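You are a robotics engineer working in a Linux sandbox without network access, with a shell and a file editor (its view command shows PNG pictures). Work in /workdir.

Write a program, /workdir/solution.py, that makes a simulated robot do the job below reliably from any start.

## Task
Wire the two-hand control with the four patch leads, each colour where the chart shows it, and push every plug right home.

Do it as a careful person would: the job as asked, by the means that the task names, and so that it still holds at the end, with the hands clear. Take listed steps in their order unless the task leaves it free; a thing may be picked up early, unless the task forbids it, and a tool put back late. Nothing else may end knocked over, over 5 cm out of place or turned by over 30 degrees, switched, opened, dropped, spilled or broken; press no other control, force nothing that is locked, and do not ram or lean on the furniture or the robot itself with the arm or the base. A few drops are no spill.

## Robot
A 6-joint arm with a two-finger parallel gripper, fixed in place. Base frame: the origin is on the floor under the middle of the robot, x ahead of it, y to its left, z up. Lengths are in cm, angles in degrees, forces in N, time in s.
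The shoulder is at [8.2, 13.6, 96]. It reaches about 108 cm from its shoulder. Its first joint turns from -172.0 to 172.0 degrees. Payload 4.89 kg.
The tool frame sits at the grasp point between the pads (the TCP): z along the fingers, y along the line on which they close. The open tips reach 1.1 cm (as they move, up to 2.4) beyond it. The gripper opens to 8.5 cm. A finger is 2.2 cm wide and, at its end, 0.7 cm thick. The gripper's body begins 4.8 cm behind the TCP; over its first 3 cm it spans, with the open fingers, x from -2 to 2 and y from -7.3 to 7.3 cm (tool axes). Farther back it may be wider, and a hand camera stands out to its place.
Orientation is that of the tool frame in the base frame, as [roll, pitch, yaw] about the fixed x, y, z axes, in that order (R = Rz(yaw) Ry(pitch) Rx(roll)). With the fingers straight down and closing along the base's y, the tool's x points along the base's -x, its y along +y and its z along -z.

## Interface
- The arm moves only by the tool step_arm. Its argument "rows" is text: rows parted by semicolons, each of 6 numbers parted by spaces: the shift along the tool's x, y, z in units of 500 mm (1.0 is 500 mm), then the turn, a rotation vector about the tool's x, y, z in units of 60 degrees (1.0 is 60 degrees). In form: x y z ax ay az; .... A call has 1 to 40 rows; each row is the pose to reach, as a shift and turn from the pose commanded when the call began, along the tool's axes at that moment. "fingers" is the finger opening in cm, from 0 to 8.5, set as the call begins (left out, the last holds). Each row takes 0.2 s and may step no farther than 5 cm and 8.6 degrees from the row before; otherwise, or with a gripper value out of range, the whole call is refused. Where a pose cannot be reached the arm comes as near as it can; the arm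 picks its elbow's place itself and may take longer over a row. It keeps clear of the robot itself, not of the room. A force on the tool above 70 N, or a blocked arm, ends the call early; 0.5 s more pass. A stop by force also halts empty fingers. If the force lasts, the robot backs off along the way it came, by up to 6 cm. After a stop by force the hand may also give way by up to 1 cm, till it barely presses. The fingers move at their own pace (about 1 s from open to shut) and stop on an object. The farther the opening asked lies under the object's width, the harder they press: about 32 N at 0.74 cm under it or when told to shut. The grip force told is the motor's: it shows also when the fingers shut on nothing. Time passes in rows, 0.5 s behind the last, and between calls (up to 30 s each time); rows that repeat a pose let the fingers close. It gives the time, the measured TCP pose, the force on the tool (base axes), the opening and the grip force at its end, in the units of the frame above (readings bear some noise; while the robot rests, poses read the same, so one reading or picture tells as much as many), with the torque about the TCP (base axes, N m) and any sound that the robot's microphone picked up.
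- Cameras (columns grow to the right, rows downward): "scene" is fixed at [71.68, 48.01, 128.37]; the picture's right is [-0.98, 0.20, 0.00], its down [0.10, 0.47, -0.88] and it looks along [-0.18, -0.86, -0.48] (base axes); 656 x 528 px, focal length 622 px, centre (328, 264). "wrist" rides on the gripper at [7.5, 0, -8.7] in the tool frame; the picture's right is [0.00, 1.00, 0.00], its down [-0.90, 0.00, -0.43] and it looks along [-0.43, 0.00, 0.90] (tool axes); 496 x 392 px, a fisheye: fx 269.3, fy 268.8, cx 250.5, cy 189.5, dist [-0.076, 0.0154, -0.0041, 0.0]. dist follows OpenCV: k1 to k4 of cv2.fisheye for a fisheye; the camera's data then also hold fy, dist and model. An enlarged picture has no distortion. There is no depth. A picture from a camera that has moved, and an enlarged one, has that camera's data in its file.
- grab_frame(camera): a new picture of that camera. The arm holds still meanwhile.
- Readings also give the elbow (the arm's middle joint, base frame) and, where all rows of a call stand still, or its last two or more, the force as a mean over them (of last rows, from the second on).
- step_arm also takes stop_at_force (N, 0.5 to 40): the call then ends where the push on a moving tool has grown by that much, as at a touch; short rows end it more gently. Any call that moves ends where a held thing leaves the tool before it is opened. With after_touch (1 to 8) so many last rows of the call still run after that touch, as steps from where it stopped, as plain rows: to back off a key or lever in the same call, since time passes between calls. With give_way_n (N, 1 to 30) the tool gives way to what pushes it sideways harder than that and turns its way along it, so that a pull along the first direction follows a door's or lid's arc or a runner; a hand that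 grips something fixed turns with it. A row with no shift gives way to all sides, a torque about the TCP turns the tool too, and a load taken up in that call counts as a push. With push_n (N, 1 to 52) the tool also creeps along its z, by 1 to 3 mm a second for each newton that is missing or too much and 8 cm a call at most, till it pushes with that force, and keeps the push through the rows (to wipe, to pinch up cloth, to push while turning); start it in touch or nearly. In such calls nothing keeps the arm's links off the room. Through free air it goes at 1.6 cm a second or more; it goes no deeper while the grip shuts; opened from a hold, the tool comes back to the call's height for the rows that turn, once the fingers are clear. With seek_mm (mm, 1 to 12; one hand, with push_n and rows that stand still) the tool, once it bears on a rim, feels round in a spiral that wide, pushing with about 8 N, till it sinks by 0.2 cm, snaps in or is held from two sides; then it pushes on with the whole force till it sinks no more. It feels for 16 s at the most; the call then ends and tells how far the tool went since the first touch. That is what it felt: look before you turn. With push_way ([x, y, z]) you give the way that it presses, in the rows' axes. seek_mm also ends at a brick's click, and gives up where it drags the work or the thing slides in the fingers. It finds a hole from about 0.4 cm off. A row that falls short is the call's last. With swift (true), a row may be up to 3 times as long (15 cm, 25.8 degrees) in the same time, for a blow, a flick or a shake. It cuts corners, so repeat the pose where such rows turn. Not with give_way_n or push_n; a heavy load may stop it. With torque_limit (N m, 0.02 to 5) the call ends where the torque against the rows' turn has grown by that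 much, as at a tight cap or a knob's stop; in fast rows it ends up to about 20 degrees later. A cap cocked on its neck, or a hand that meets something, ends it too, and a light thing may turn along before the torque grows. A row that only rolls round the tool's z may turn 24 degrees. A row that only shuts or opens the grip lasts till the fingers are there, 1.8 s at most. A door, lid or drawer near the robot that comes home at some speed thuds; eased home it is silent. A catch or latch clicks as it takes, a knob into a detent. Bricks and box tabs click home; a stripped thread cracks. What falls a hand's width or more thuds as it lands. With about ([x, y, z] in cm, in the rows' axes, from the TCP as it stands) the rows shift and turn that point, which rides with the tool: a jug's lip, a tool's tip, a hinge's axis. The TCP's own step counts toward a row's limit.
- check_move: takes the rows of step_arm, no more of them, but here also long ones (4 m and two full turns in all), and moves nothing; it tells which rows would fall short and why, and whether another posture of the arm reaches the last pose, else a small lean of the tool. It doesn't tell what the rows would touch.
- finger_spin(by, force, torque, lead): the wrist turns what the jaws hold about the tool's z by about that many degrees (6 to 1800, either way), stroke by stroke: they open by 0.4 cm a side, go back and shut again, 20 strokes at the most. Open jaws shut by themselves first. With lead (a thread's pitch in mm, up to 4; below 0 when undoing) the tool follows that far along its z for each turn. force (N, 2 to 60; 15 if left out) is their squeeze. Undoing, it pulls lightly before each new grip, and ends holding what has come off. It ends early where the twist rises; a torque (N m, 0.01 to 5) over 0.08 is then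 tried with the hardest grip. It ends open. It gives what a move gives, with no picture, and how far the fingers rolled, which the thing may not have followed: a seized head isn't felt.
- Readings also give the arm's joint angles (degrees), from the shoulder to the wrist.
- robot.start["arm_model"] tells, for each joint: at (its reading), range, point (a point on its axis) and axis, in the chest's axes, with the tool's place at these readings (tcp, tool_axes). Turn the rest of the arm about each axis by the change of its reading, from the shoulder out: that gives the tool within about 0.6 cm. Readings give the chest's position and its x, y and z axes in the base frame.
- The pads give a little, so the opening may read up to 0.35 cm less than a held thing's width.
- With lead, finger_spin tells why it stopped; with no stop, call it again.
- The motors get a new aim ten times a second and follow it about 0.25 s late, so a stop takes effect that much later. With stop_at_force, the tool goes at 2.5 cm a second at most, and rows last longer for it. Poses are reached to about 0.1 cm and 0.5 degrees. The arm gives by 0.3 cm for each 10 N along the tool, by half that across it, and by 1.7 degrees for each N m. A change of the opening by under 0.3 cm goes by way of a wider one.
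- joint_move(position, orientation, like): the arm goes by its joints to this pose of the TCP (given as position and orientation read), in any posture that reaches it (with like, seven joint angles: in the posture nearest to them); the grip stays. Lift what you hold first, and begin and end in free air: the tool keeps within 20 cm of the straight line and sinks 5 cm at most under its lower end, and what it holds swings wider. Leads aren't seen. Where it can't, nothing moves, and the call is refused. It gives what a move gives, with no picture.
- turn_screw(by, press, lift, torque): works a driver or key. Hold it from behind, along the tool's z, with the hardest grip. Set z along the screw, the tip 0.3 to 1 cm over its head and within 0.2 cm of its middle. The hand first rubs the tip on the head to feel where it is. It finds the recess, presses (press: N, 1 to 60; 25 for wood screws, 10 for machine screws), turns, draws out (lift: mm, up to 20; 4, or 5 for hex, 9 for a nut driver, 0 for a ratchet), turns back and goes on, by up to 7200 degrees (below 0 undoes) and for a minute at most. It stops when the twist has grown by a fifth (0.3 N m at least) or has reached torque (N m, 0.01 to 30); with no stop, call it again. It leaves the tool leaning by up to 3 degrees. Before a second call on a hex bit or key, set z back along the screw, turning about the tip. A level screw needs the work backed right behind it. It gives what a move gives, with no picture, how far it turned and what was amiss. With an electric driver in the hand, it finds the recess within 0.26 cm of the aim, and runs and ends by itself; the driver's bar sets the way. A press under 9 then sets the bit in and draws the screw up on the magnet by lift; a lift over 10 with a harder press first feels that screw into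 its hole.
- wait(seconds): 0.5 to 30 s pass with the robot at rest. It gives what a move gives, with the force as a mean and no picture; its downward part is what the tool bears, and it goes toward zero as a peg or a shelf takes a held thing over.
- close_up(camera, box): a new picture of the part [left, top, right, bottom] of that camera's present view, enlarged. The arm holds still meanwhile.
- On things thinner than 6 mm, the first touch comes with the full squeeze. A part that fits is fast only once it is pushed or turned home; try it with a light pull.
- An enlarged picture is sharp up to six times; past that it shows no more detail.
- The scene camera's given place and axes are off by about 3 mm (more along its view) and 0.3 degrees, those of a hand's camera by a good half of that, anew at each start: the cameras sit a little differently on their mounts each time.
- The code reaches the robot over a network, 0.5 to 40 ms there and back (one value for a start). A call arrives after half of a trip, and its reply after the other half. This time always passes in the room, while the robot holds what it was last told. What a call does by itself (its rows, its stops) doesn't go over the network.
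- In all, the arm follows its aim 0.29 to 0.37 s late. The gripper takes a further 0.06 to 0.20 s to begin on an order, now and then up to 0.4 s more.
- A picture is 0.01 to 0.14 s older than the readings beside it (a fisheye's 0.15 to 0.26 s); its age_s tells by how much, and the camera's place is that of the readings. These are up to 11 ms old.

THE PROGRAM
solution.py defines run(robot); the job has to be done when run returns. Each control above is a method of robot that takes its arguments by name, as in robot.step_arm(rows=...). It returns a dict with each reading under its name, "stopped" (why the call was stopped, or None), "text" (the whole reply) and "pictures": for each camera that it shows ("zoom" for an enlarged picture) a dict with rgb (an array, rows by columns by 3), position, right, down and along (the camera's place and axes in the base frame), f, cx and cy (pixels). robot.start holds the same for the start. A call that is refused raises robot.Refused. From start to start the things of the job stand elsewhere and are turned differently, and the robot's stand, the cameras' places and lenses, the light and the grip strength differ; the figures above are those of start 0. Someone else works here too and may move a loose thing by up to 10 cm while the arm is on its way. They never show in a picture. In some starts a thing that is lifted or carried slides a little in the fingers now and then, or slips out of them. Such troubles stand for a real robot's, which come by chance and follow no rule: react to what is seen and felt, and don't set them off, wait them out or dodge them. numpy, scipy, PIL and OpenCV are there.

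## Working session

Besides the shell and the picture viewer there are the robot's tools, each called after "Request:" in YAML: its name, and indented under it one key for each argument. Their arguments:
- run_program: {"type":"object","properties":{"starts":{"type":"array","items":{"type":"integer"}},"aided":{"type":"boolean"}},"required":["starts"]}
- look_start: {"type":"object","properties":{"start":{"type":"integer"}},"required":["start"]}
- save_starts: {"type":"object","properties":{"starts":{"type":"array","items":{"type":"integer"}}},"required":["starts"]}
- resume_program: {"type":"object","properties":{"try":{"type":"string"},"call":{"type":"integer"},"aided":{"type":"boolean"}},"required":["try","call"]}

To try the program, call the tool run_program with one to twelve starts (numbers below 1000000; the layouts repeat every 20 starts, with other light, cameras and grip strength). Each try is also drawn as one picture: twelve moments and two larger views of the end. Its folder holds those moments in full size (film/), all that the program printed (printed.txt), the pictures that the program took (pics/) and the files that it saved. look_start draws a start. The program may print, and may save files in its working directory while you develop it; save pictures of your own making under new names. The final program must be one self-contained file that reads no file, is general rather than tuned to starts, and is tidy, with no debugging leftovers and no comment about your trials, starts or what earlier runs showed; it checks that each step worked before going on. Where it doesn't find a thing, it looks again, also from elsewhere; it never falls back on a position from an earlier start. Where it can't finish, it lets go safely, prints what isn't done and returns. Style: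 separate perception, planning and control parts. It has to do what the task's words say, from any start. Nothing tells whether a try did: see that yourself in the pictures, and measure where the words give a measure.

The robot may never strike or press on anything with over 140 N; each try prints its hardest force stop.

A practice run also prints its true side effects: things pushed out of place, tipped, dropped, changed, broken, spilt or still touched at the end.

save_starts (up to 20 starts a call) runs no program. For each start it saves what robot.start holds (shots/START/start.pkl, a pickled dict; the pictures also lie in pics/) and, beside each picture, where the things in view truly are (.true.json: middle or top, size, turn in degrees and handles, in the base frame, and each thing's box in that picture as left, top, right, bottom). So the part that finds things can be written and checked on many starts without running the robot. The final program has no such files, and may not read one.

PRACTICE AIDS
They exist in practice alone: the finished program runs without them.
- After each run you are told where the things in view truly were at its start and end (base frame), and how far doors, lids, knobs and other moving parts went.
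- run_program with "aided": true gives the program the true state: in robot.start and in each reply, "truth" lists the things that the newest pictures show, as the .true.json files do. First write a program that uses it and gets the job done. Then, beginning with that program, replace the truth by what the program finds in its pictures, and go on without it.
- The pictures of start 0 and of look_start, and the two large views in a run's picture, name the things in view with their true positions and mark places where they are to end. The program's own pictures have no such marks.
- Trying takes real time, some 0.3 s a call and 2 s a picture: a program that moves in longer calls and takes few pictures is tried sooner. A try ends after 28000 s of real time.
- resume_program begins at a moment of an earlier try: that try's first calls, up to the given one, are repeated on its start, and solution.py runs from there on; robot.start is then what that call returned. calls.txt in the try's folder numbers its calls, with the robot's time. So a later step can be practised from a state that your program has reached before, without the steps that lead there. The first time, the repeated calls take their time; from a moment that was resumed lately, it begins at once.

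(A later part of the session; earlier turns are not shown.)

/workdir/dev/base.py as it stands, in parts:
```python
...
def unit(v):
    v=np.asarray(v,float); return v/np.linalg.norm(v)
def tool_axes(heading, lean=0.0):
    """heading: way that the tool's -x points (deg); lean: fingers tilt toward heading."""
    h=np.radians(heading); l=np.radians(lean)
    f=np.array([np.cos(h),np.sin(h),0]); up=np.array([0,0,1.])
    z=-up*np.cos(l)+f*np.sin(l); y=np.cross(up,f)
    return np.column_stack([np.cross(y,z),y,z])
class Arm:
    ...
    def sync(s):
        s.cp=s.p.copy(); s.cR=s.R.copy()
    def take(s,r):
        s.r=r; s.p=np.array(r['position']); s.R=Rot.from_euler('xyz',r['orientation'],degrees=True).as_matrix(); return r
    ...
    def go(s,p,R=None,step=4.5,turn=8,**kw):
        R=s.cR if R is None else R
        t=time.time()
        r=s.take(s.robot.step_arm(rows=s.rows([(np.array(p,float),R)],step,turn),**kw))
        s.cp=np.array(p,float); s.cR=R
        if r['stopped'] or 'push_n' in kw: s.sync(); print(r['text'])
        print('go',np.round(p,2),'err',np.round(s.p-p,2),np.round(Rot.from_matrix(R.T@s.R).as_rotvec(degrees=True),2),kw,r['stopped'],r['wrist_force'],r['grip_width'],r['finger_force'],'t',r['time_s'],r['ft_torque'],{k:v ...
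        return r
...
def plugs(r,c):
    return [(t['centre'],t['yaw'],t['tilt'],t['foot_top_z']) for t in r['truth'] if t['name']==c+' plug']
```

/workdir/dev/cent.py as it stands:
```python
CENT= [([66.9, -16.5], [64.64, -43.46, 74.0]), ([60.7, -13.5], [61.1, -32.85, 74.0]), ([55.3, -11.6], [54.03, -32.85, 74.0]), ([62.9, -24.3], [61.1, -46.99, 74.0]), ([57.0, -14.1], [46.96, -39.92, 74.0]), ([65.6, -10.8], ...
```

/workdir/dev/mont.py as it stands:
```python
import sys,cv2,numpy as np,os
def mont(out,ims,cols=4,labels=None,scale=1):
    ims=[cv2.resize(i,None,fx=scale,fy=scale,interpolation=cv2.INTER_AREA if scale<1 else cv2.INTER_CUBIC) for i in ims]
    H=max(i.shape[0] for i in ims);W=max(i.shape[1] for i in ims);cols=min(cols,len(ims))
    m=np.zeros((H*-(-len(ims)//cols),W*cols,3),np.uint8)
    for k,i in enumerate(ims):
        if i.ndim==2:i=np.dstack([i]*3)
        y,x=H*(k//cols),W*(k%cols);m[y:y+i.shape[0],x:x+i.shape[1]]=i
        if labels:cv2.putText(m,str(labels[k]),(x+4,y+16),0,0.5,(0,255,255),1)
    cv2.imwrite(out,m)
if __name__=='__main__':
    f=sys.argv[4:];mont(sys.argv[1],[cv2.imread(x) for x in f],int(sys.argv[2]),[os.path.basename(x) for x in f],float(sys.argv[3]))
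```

```bash
cd /workdir; head -22 runs/004_start7/printed.txt | cut -c1-230; for s in 1 14 7; do ls runs/004_start$s/pics/*_wrist.png | tail -n +2 | sed -n '2p;4p;6p;8p'; done > /tmp/l; for s in 1 14 7; do ls runs/004_start$s/pics/*_wrist.png | tail -1; done >> /tmp/l;  python3 dev/mont.py v/a.png 4 1 $(cat /tmp/l)
```

```text
before red0 red[-7.7 26.4  0.6]y-14t90 red[-9.2 20.5  0.6]y-14t90 yel[ 1.  31.6  0.6]y21t90 yel[ 3.  26.   0.6]y21t90 bla[-14.  -21.2   0.6]y-6t90 bla[-14.6 -27.    0.6]y-6t90 blu[ -4.9 -34.4   0.6]y-27t90 blu[ -7.6 -39.8   0.6]y-
grip 1.3 37.7
pre [0.3, -0.1, -0.2] 1.3 None
pre red[-8.2 16.   4.2]y0t90 red[-9.  20.2  0.7]y31t90 yel[-4.2 28.   0.6]y64t90 yel[-3.5 24.8  0.8]y92t78 bla[-14.  -21.2   0.6]y-6t90 bla[-14.6 -27.    0.6]y-6t90 blu[ -4.9 -34.4   0.6]y-27t90 blu[ -7.6 -39.8   0.6]y-27t90
in [ 1.9  0.  -0.1] [-0.4, 0.9, -1.2] snap stopped in row 20: the force on the tool changed b
before red1 red[-5.4 16.   4.2]y0t90 red[-8.4 20.   0.7]y45t90 yel[-3.2 29.1  0.7]y68t90 yel[-1.9 27.   0.7]y94t90 bla[-14.  -21.2   0.6]y-6t90 bla[-14.6 -27.    0.6]y-6t90 blu[ -4.9 -34.4   0.6]y-27t90 blu[ -7.6 -39.8   0.6]y-27t
grip 1.24 37.5
pre [0.0, -0.5, 0.3] 1.24 None
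pre red[-5.4 16.   4.2]y0t90 red[-8.3  6.8  4.1]y1t91 yel[-7.4 24.4  0.7]y71t90 yel[-4.5 24.2  0.7]y90t90 bla[-14.  -21.2   0.6]y-6t90 bla[-14.6 -27.    0.6]y-6t90 blu[ -4.9 -34.4   0.6]y-27t90 blu[ -7.6 -39.8   0.6]y-27t90
in [2.  0.  0.1] [-1.5, 0.4, 3.0] snap stopped in row 20: the force on the tool changed b
before black0 red[-5.4 16.   4.2]y0t90 red[-5.4  6.8  4.2]y0t90 yel[-7.6 24.4  0.7]y77t90 yel[-4.8 24.2  0.7]y98t90 bla[-14.  -21.2   0.6]y-6t90 bla[-14.6 -27.    0.6]y-6t90 blu[ -4.9 -34.4   0.6]y-27t90 blu[ -7.6 -39.8   0.6]y-27
grip 1.28 37.9
pre [0.3, 0.3, 0.2] 1.28 None
pre red[-5.4 16.   4.2]y0t90 red[-5.4  6.8  4.2]y0t90 yel[-7.6 24.4  0.7]y77t90 yel[-4.8 24.2  0.7]y98t90 bla[-8.2 -2.4  4.2]y0t90 bla[-15.1 -25.1   0.7]y295t90 blu[ -4.9 -34.4   0.6]y-27t90 blu[ -7.6 -39.8   0.6]y-27t90
in [ 1.9  0.  -0.1] [-0.3, 0.7, 0.3] snap stopped in row 19: the force on the tool changed b
before black1 red[-5.4 16.   4.2]y0t90 red[-5.4  6.8  4.2]y0t90 yel[-7.6 24.4  0.7]y77t90 yel[-4.8 24.2  0.7]y98t90 bla[-5.4 -2.4  4.2]y0t90 bla[-15.1 -24.7   0.7]y294t90 blu[ -4.9 -34.4   0.6]y-27t90 blu[ -7.6 -39.8   0.6]y-27t90
grip 1.28 37.5
pre [-0.3, 0.0, 0.0] 1.28 None
pre red[-5.4 16.   4.2]y0t90 red[-5.4  6.8  4.2]y0t90 yel[-7.6 24.4  0.7]y77t90 yel[-4.8 24.2  0.7]y98t90 bla[-5.4 -2.4  4.2]y0t90 bla[ -8.3 -16.    4.1]y0t90 blu[ -4.9 -34.4   0.6]y-27t90 blu[ -7.6 -39.8   0.6]y-27t90
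in [1.9 0.  0. ] [-0.8, 1.3, -0.4] snap stopped in row 19: the force on the tool changed b
before blue0 red[-5.4 16.   4.2]y0t90 red[-5.4  6.8  4.2]y0t90 yel[-7.6 24.4  0.7]y77t90 yel[-4.8 24.2  0.7]y98t90 bla[-5.4 -2.4  4.2]y0t90 bla[ -5.3 -16.    4.2]y0t90 blu[ -4.9 -34.4   0.6]y-27t90 blu[ -7.6 -39.8   0.6]y-27t90
grip 0.02 27.9
```

View /workdir/v/a.png

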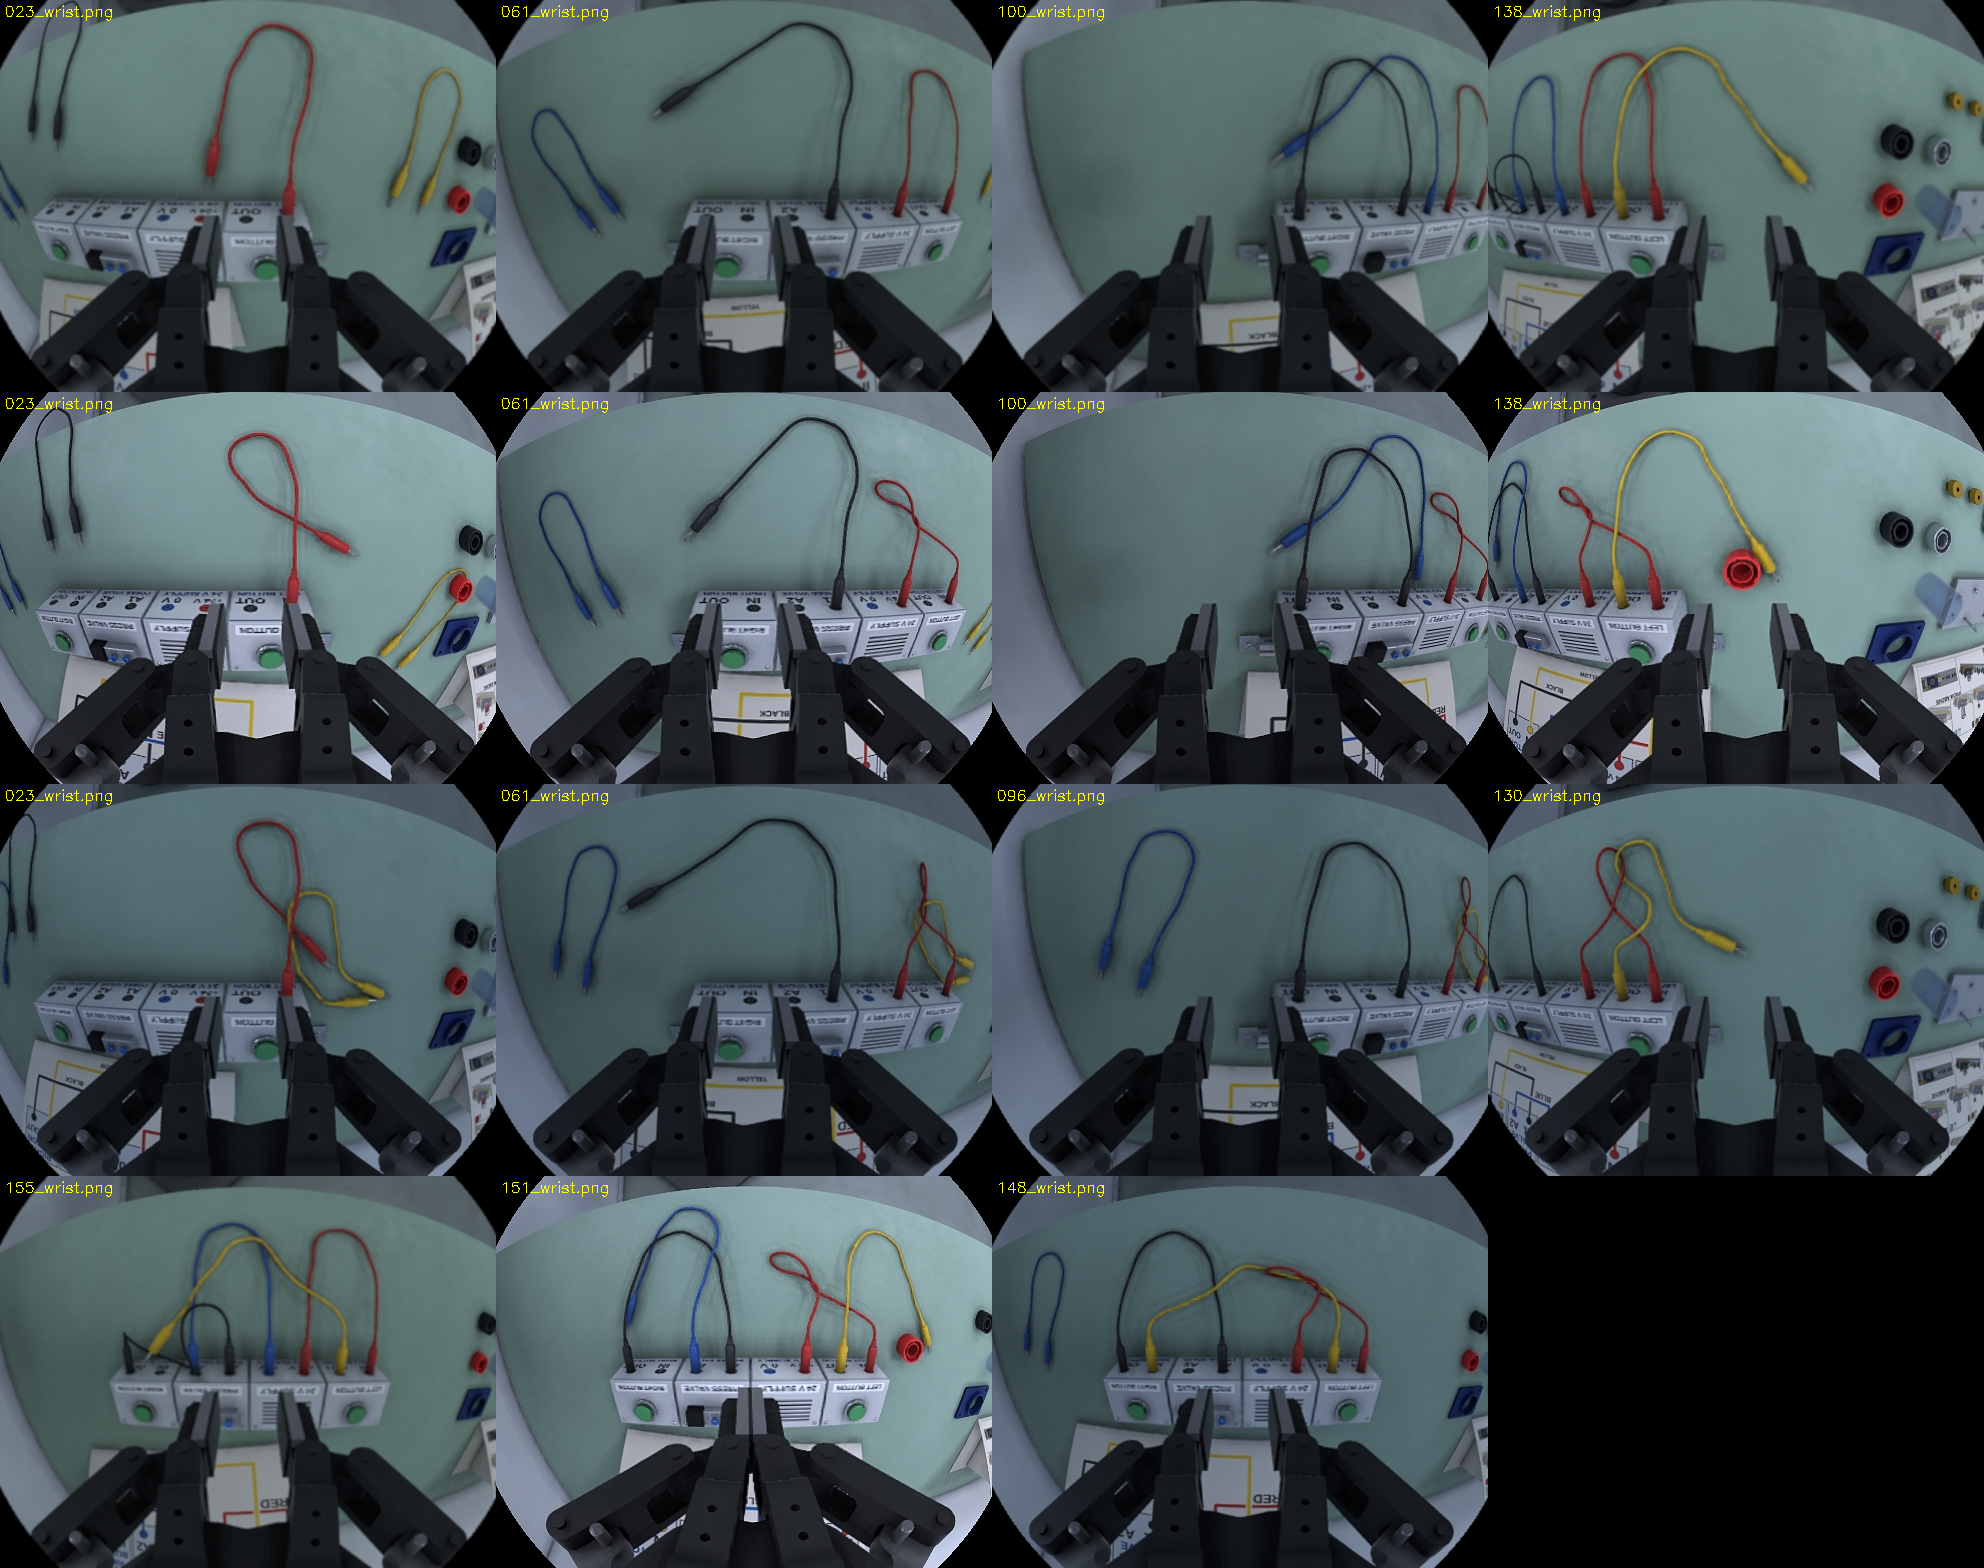

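```bash
cd /workdir; ls runs/004_start7/film; ls runs/004_start7/pics/*.png | xargs -n1 basename | tr '\n' ' '; cd runs/004_start7; python3 ../../dev/mont.py ../../v/a.png 3 0.9 $(ls pics/*zoom.png | sed -n '1p;3p;9p')  $(ls film/* | sed -n '7p;8p;12p')
```

```text
00_0s.png
01_11s.png
02_33s.png
03_46s.png
04_60s.png
05_72s.png
06_95s.png
07_108s.png
08_121s.png
09_136s.png
10_162s.png
11_165s.png
000_scene.png 000_wrist.png 004_wrist.png 008_zoom.png 016_zoom.png 023_wrist.png 027_zoom.png 035_zoom.png 042_wrist.png 046_zoom.png 054_zoom.png 061_wrist.png 065_zoom.png 073_zoom.png 080_wrist.png 084_zoom.png 092_zoom.png 096_wrist.png 099_zoom.png 108_zoom.png 111_wrist.png 115_zoom.png 123_zoom.png 130_wrist.png 134_zoom.png 142_zoom.png 148_wrist.png 149_scene.png 
```

View /workdir/v/a.png

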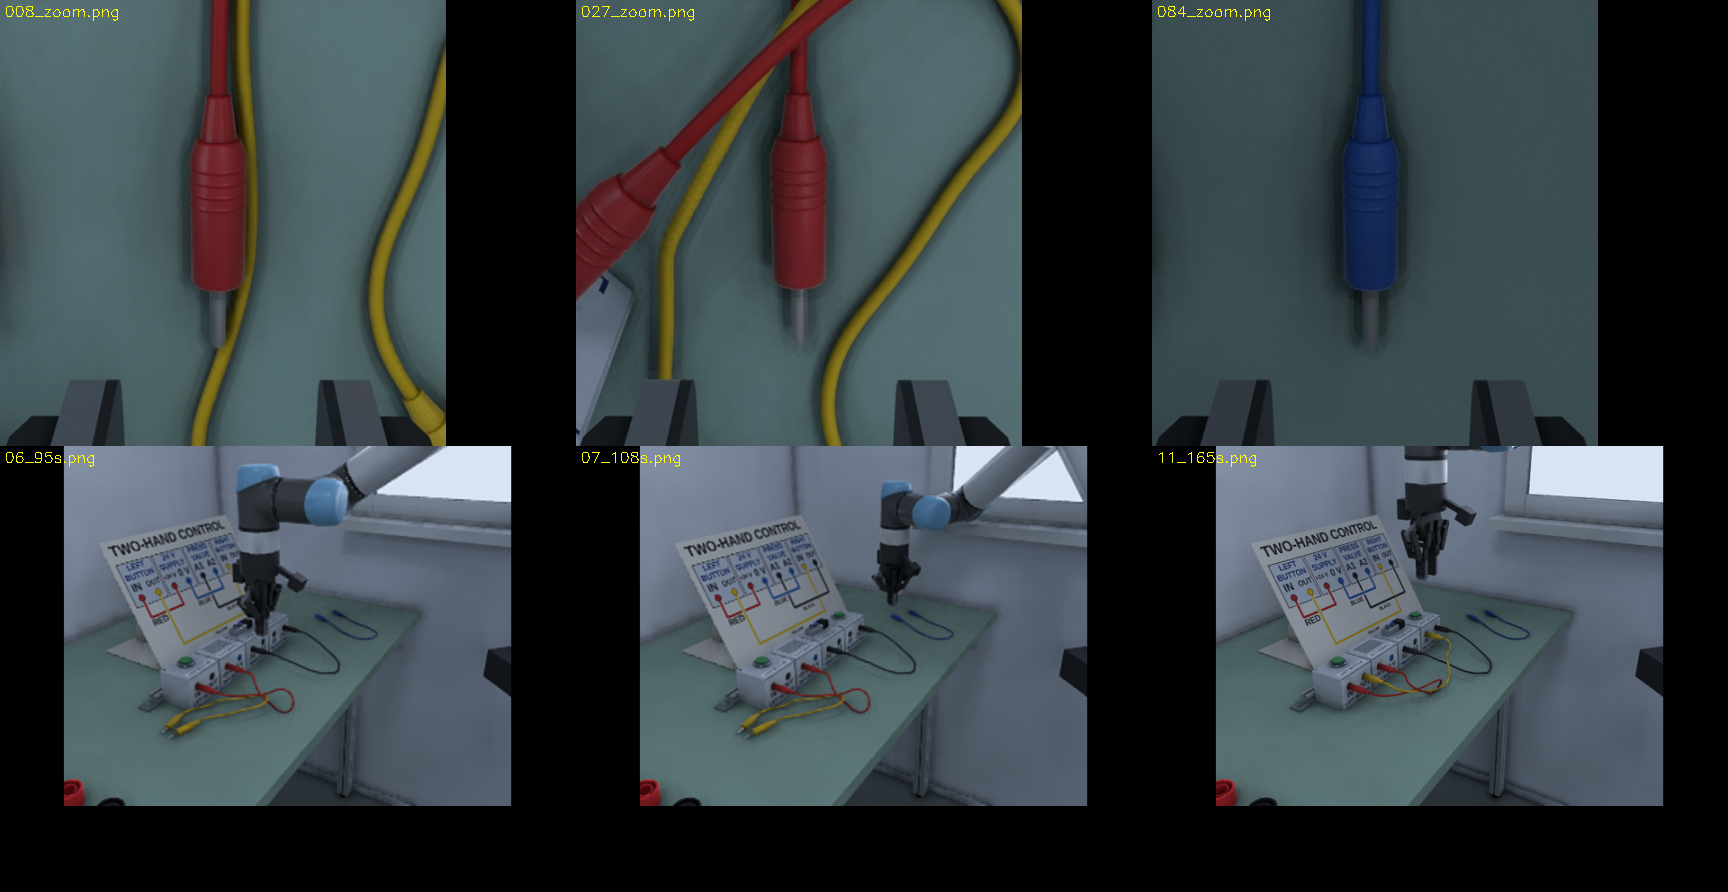

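```bash
cd /workdir; cat dev/base.py dev/cent.py | sed "s/^        print('go'/        if 0: print('go'/; s/; print(r\['text'\])//" > dev/base2.py; cp dev/base2.py solution.py; cat >> solution.py <<'E'
def run(robot):
    a=Arm(robot)
    u=unit([1,-1,0]); v=unit([1,1,0]); z=np.array([0,0,1.])
    p=plugs(robot.start,'red')[0][0]
    i=min(range(20),key=lambda i:np.hypot(CENT[i][0][0]-p[0],CENT[i][0][1]-p[1])); c=np.array(CENT[i][1])
    B=np.array([u,v,z])
    def loc(P): return np.round(B@(np.array(P)-c),2)
    def show(r,tag,col):
        print(tag,' '.join(f"{t['name'][:3]}{loc(t['centre'])}y{t['yaw']+135:.0f}t{t['tilt']}" for t in r['truth'] if col+' plug' in t['name'] or 'work' in t['name']))
    def grasp(col,side):
        q=max(plugs(robot.start,col),key=lambda q:side*loc(q[0])[1])
        h=q[1]+90; d=np.array([np.cos(np.radians(h)),np.sin(np.radians(h)),0])
        g=np.array(q[0])-1.1*d; g[2]=76.55
        a.go(g+10*z,tool_axes(h,0),fingers=2.6); a.go(g,step=2); a.go(g,fingers=0); return g
    a.go(c-15*u+25*z,a.cR)
    if i in(14,10):
        g=grasp('yellow',-1)
        for h in (6,12,17,22,27,32,37):
            a.go(g+h*z,step=2); robot.wait(seconds=0.5)
            show(robot.close_up(camera='scene',box=[0,170,340,510]),h,'yellow')
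        a.go(c-12*u+30*v+(37+2.5)*z,tool_axes(-45,0),step=2)
        show(robot.close_up(camera='scene',box=[0,170,340,510]),'moved','yellow')
        for h,w in((32,28),(22,20),(12,12),(4,11.6)):
            a.go(c-11*u+w*v+(h+2.5)*z,step=2)
            show(robot.close_up(camera='scene',box=[100,170,440,510]),(h,w),'yellow')
        return
    g=grasp('red',1); a.go(g+7*z)
    t=c-4.5*u+16*v+6.1*z-3.7*u
    a.go(t-1*u,tool_axes(-45,0))
    def goto(p):
        for _ in range(2): a.go(a.cp+p-a.p); a.take(robot.wait(seconds=0.5))
    robot.grab_frame(camera='wrist')
    for dv,dz in [(0,0),(.1,0),(.2,0),(.3,0),(.4,0),(-.1,0),(-.2,0),(-.3,0),(-.4,0),(0,.15),(0,.25),(0,.35),(0,-.15),(0,-.25),(0,-.35)]:
        goto(t-.6*u+dv*v+dz*z)
        r=a.go(a.cp+1.5*u,step=0.1,stop_at_force=7); print(dv,dz,loc(a.p-t+c),np.round(B@r['wrist_force'],1),r.get('heard'),bool(r['stopped']))
        a.go(a.cp-1.0*u)
    show(a.r,'now','red')
    goto(t-.3*u+.4*v+.1*z); a.go(a.cp,tool_axes(-45,0))
    r=a.take(robot.step_arm(rows='0 0 0 0 0 0;0 0 0 0 0 0;0 0 0 0 0 0',push_n=20,push_way=[-1,0,0],seek_mm=6)); print(r['text'],loc(a.p-t+c)); a.sync()
    show(a.r,'seek','red')
    for k in range(12):
        r=a.go(a.cp-0.15*u); print(loc(a.p-t+c),np.round(B@r['wrist_force'],1),r.get('heard'))
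    r=a.take(robot.step_arm(rows=';'.join(['0 0 0 0 0 0']*12),push_n=20,push_way=[-1,0,0])); print(r['text'],loc(a.p-t+c)); a.sync()
    show(a.r,'push','red')
    r=a.take(robot.step_arm(rows=';'.join(['0 0 0 0 0 0']*12),push_n=35,push_way=[-1,0,0])); print(r['wrist_force'],loc(a.p-t+c)); a.sync()
    a.go(a.cp,fingers=2.6);a.go(a.cp+6*z)
E
```

```text
(no output)
```

Request:
run_program:
  starts: [1,14]
  aided: true

```text
start 1: the program ran to its end; ended at 161 s after 119 calls; force stops 0; side effects: none; picture: runs/005_start1/film.png
truly, at the start (base frame, cm): red patch lead middle [48.8, -14.5, 74.3]; red plug middle [60.7, -13.5, 74.6], turned -100.0 degrees; red plug middle [59.7, -19.4, 74.6], turned -100.0 degrees; yellow patch lead middle [75.1, 5.0, 74.3]; yellow plug middle [83.7, -3.2, 74.6], turned -148.0 degrees; yellow plug middle [78.6, -6.3, 74.6], turned -148.0 degrees; black patch lead middle [32.9, -23.5, 74.2]; black plug middle [40.9, -32.3, 74.6], turned -152.0 degrees; black plug middle [35.7, -35.0, 74.6], turned -152.0 degrees; blue patch lead middle [25.9, -51.3, 74.3]; blue plug middle [37.8, -51.3, 74.6], turned -105.0 degrees; blue plug middle [36.3, -57.1, 74.6], turned -105.0 degrees; right hand button middle [51.3, -42.6, 81.6], slid to -0.0 (shut 0.0, open 0.4); left hand button middle [70.9, -23.1, 81.6], slid to -0.0 (shut 0.0, open 0.4)
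truly, at the end (base frame, cm): red patch lead middle [58.2, -10.1, 75.4]; red plug middle [68.7, -17.7, 78.2], turned -135.0 degrees; red plug middle [60.2, -21.4, 74.7], turned -149.0 degrees; yellow patch lead middle [75.1, 5.0, 74.3]; yellow plug middle [83.7, -3.2, 74.6], turned -148.0 degrees; yellow plug middle [78.6, -6.3, 74.6], turned -148.0 degrees; black patch lead middle [32.9, -23.5, 74.2]; black plug middle [40.9, -32.3, 74.6], turned -152.0 degrees; black plug middle [35.7, -35.0, 74.6], turned -152.0 degrees; blue patch lead middle [25.9, -51.3, 74.3]; blue plug middle [37.8, -51.3, 74.6], turned -105.0 degrees; blue plug middle [36.3, -57.1, 74.6], turned -105.0 degrees; left hand button middle [70.9, -23.1, 81.6], slid to -0.0 (shut 0.0, open 0.4); right hand button middle [51.3, -42.6, 81.6], slid to -0.0 (shut 0.0, open 0.4); red workpiece middle [89.1, 2.1, 75.2], turned -135.0 degrees; black workpiece middle [83.1, 7.4, 75.2], turned -135.0 degrees
truly, parts that move: right hand button slides from 0 (shut) to 4 (open) mm: -0 at the start, -0 to -0 on the way, -0 at the end; left hand button slides from 0 (shut) to 4 (open) mm: -0 at the start, -0 to -0 on the way, -0 at the end
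 0.01] [-3.   2.1  0.6] None False
-0.3 0 [-0.01 -0.34  0.05] [-0.1 -1.1 -0.7] None True
-0.4 0 [ 0.01 -0.39  0.  ] [-0.5  0.8  0.4] None True
0 0.15 [0.95 0.03 0.05] [-3.7  0.8 -2.3] None False
0 0.25 [0.69 0.04 0.07] [-3.8 -0.6 -2.3] None False
0 0.35 [0.03 0.01 0.35] [-2.1 -0.2  0.2] None True
0 -0.15 [0.76 0.02 0.02] [-2.5  0.9  3.6] None False
0 -0.25 [ 0.02 -0.13 -0.23] [-0.6  1.1 -0.6] None True
0 -0.35 [-0.    0.04 -0.28] [-1.8  0.5 -0.3] None True
now red[-8.03 15.95  3.8 ]y0t90 red[-8.87  7.6   0.7 ]y-12t90 bla[-12.9   44.02   1.2 ]y0t0 red[-4.91 44.51  1.2 ]y0t0
time_s: 140.6
position: [67.96, -17.09, 80.19]
orientation: [-179.9, -2.6, 135.3]
wrist_force: [-1.2, 2.3, 0.2]
mean force: [-5.46, 4.86, 0.66]
ft_torque: [-0.01, -0.06, 0.03]
grip_width: 1.3
finger_force: 26.9
joint angles: [-27.7, 35.2, 0.0, 96.2, 128.8, 89.4, 17.0]
elbow: [28.16, -10.93, 130.84]
joints allow a turn about the tool's z of: [150.0, -190.0]
the tool went since the first touch: [1.07, -1.58, 0.03]
chest position: [0.01, -0.02, 96.0]
chest axes: [[1.0, -0.0001, 0.0], [0.0001, 1.0, 0.0], [0.0, 0.0, 1.0]]
heard: snap
stopped in row 3: it sank and bears again, or is held from two sides; the commanded pose is now the measured one [ 1.91 -0.01  0.09]
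seek red[-5.34 15.95  4.3 ]y0t89 red[-8.8   7.53  0.7 ]y-12t90 red[-4.91 44.51  1.2 ]y0t0 bla[-12.9   44.02   1.2 ]y0t0
[1.9  0.   0.08] [ 3.7 -0.6 -0.4] None
[1.89 0.   0.08] [ 8.3  0.6 -3.6] None
[1.75 0.01 0.1 ] [ 8.8  1.5 -2.5] None
[1.67 0.02 0.09] [ 7.7  1.2 -1.5] None
[1.36 0.   0.11] [ 3.5 -1.8  0.7] None
[1.15 0.02 0.11] [ 2.5 -2.1 -0.1] None
[0.99 0.02 0.1 ] [ 2.3 -0.7  1.7] None
[0.89 0.02 0.08] [2.5 1.5 2. ] None
[ 0.62 -0.01  0.13] [1.3 1.6 0.7] pop
[ 0.53 -0.02  0.08] [0.6 1.9 2.4] None
[ 0.27 -0.02  0.02] [-1.3  0.3  0.8] None
[ 0.13 -0.01  0.02] [ 0.2  0.4 -0.1] None
time_s: 154.2
position: [68.03, -17.08, 80.13]
orientation: [-179.7, -3.4, 135.3]
wrist_force: [-13.5, 11.9, 5.3]
mean force: [-7.24, 6.51, 4.45]
ft_torque: [0.08, 0.16, -0.07]
grip_width: 1.3
finger_force: 27.1
joint angles: [-27.7, 35.6, 0.0, 95.4, 127.7, 89.3, 17.0]
elbow: [28.42, -11.01, 130.77]
joints allow a turn about the tool's z of: [150.0, -190.0]
chest position: [-0.03, 0.01, 96.0]
chest axes: [[1.0, 0.0, 0.0005], [0.0, 1.0, -0.0003], [-0.0005, 0.0003, 1.0]]
heard: snap [1.95 0.05 0.03]
push red[-5.27 16.02  4.2 ]y0t89 red[-8.73  7.46  0.7 ]y-14t90 red[-4.91 44.51  1.2 ]y0t0 bla[-12.9   44.02   1.2 ]y0t0
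[-26.4, 22.6, 5.7] [ 2.61  0.02 -0.2 ]

start 14: the program ran to its end; ended at 34 s after 35 calls; force stops 0; side effects: th yellow b is still touched; picture: runs/005_start14/film.png
truly, at the start (base frame, cm): red patch lead middle [57.5, -2.9, 74.3]; red plug middle [68.4, -7.7, 74.6], turned -129.0 degrees; red plug middle [64.6, -12.4, 74.6], turned -129.0 degrees; yellow patch lead middle [85.7, -5.7, 74.3]; yellow plug middle [90.8, -16.5, 74.6], turned -170.0 degrees; yellow plug middle [84.9, -17.6, 74.6], turned -170.0 degrees; black patch lead middle [29.3, -29.0, 74.2]; black plug middle [40.0, -34.2, 74.6], turned -130.0 degrees; black plug middle [36.2, -38.7, 74.6], turned -130.0 degrees; blue patch lead middle [22.3, -53.9, 74.3]; blue plug middle [34.1, -55.9, 74.6], turned -115.0 degrees; blue plug middle [31.5, -61.4, 74.6], turned -115.0 degrees; right hand button middle [47.8, -46.1, 81.6], slid to -0.0 (shut 0.0, open 0.4)
truly, at the end (base frame, cm): red patch lead middle [57.5, -2.7, 74.3]; red plug middle [68.4, -7.7, 74.7], turned -129.0 degrees; red plug middle [64.5, -12.3, 74.7], turned -130.0 degrees; yellow patch lead middle [54.4, -8.2, 75.3]; yellow plug middle [68.2, 0.3, 74.7], turned -58.0 degrees; yellow plug middle [58.7, -21.0, 78.6], turned -135.0 degrees; black patch lead middle [29.3, -29.0, 74.2]; black plug middle [40.0, -34.2, 74.6], turned -130.0 degrees; black plug middle [36.2, -38.7, 74.6], turned -130.0 degrees; blue patch lead middle [22.3, -53.9, 74.3]; blue plug middle [34.1, -55.9, 74.6], turned -115.0 degrees; blue plug middle [31.5, -61.4, 74.6], turned -115.0 degrees; left hand button middle [67.3, -26.6, 81.6], slid to -0.0 (shut 0.0, open 0.4); right hand button middle [47.8, -46.1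, 81.6], slid to -0.0 (shut 0.0, open 0.4); red workpiece middle [84.8, -2.9, 75.2], turned -129.0 degrees; black workpiece middle [79.5, 3.9, 75.2], turned -135.0 degrees
truly, parts that move: right hand button slides from 0 (shut) to 4 (open) mm: -0 at the start, -0 to -0 on the way, -0 at the end; left hand button slides from 0 (shut) to 4 (open) mm: -0 at the start, -0 to -0 on the way, -0 at the end
6 yel[ 9.58 37.71  0.7 ]y-35t90 yel[ 6.05 32.62  6.7 ]y-35t90 red[-4.84 44.36  1.2 ]y0t0 bla[-12.98  44.     1.2 ]y0t0
12 yel[ 9.86 37.99  0.7 ]y-33t90 yel[ 5.9  32.62 12.8 ]y-35t90 red[-4.49 43.01  1.2 ]y6t0
17 yel[10.15 38.13  0.7 ]y6t84 yel[ 5.98 32.69 17.7 ]y-35t90 red[-4.42 42.94  1.2 ]y6t0
22 yel[10.22 38.06  0.8 ]y54t75 yel[ 6.05 32.62 22.7 ]y-35t90 red[-4.42 42.94  1.2 ]y6t0
27 yel[ 8.31 38.56  1.5 ]y99t59 yel[ 5.98 32.69 27.7 ]y-35t90 red[-4.42 42.94  1.2 ]y6t0
32 yel[ 0.46 41.32  2.5 ]y103t24 yel[ 6.05 32.62 32.7 ]y-35t90 red[-4.42 42.94  1.2 ]y6t0
37 yel[-0.18 38.98  4.  ]y128t3 yel[ 6.05 32.62 37.7 ]y-35t90 red[-4.42 42.94  1.2 ]y6t0
moved yel[-28.32  26.82   5.5 ]y178t19 yel[-11.14  30.    37.6 ]y0t90 bla[-12.98  44.     1.2 ]y0t0 red[-4.42 42.94  1.2 ]y6t0
(32, 28) yel[-21.11  30.78   2.5 ]y160t23 yel[-10.01  28.02  32.7 ]y0t90 bla[-12.98  44.     1.2 ]y0t0 red[-4.42 42.94  1.2 ]y6t0
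(22, 20) yel[-20.4   33.61   1.3 ]y129t65 yel[-9.93 20.03 22.6 ]y0t90 red[-4.42 42.94  1.2 ]y6t0 bla[-12.98  44.     1.2 ]y0t0
(12, 12) yel[-19.62  34.25   0.7 ]y88t90 yel[-10.08  11.97  12.6 ]y0t90 red[-4.42 42.94  1.2 ]y6t0
(4, 11.6) yel[-18.42  33.47   0.7 ]y77t89 yel[-10.08  11.69   4.6 ]y0t90 red[-4.42 42.94  1.2 ]y6t0 bla[-12.98  44.     1.2 ]y0t0
```

```bash
cd /workdir; head -8 runs/005_start1/printed.txt; cd runs/005_start14; python3 ../../dev/mont.py ../../v/a.png 4 0.6 $(ls pics/*zoom.png)
```

```text
0 0 [0.94 0.04 0.04] [-2.8 -0.3  3.8] None False
0.1 0 [ 0.3   0.06 -0.01] [ 1.4 -2.1  1.4] None True
0.2 0 [0.27 0.1  0.01] [-0.4 -0.2  0.8] None True
0.3 0 [0.01 0.29 0.  ] [-1.8  0.4 -1.5] None True
0.4 0 [-0.02  0.41  0.03] [-1.  -0.6 -0.3] None True
-0.1 0 [ 0.82  0.01 -0.02] [-2.8  2.7  2.8] None False
-0.2 0 [0.78 0.02 0.01] [-3.   2.1  0.6] None False
-0.3 0 [-0.01 -0.34  0.05] [-0.1 -1.1 -0.7] None True
```

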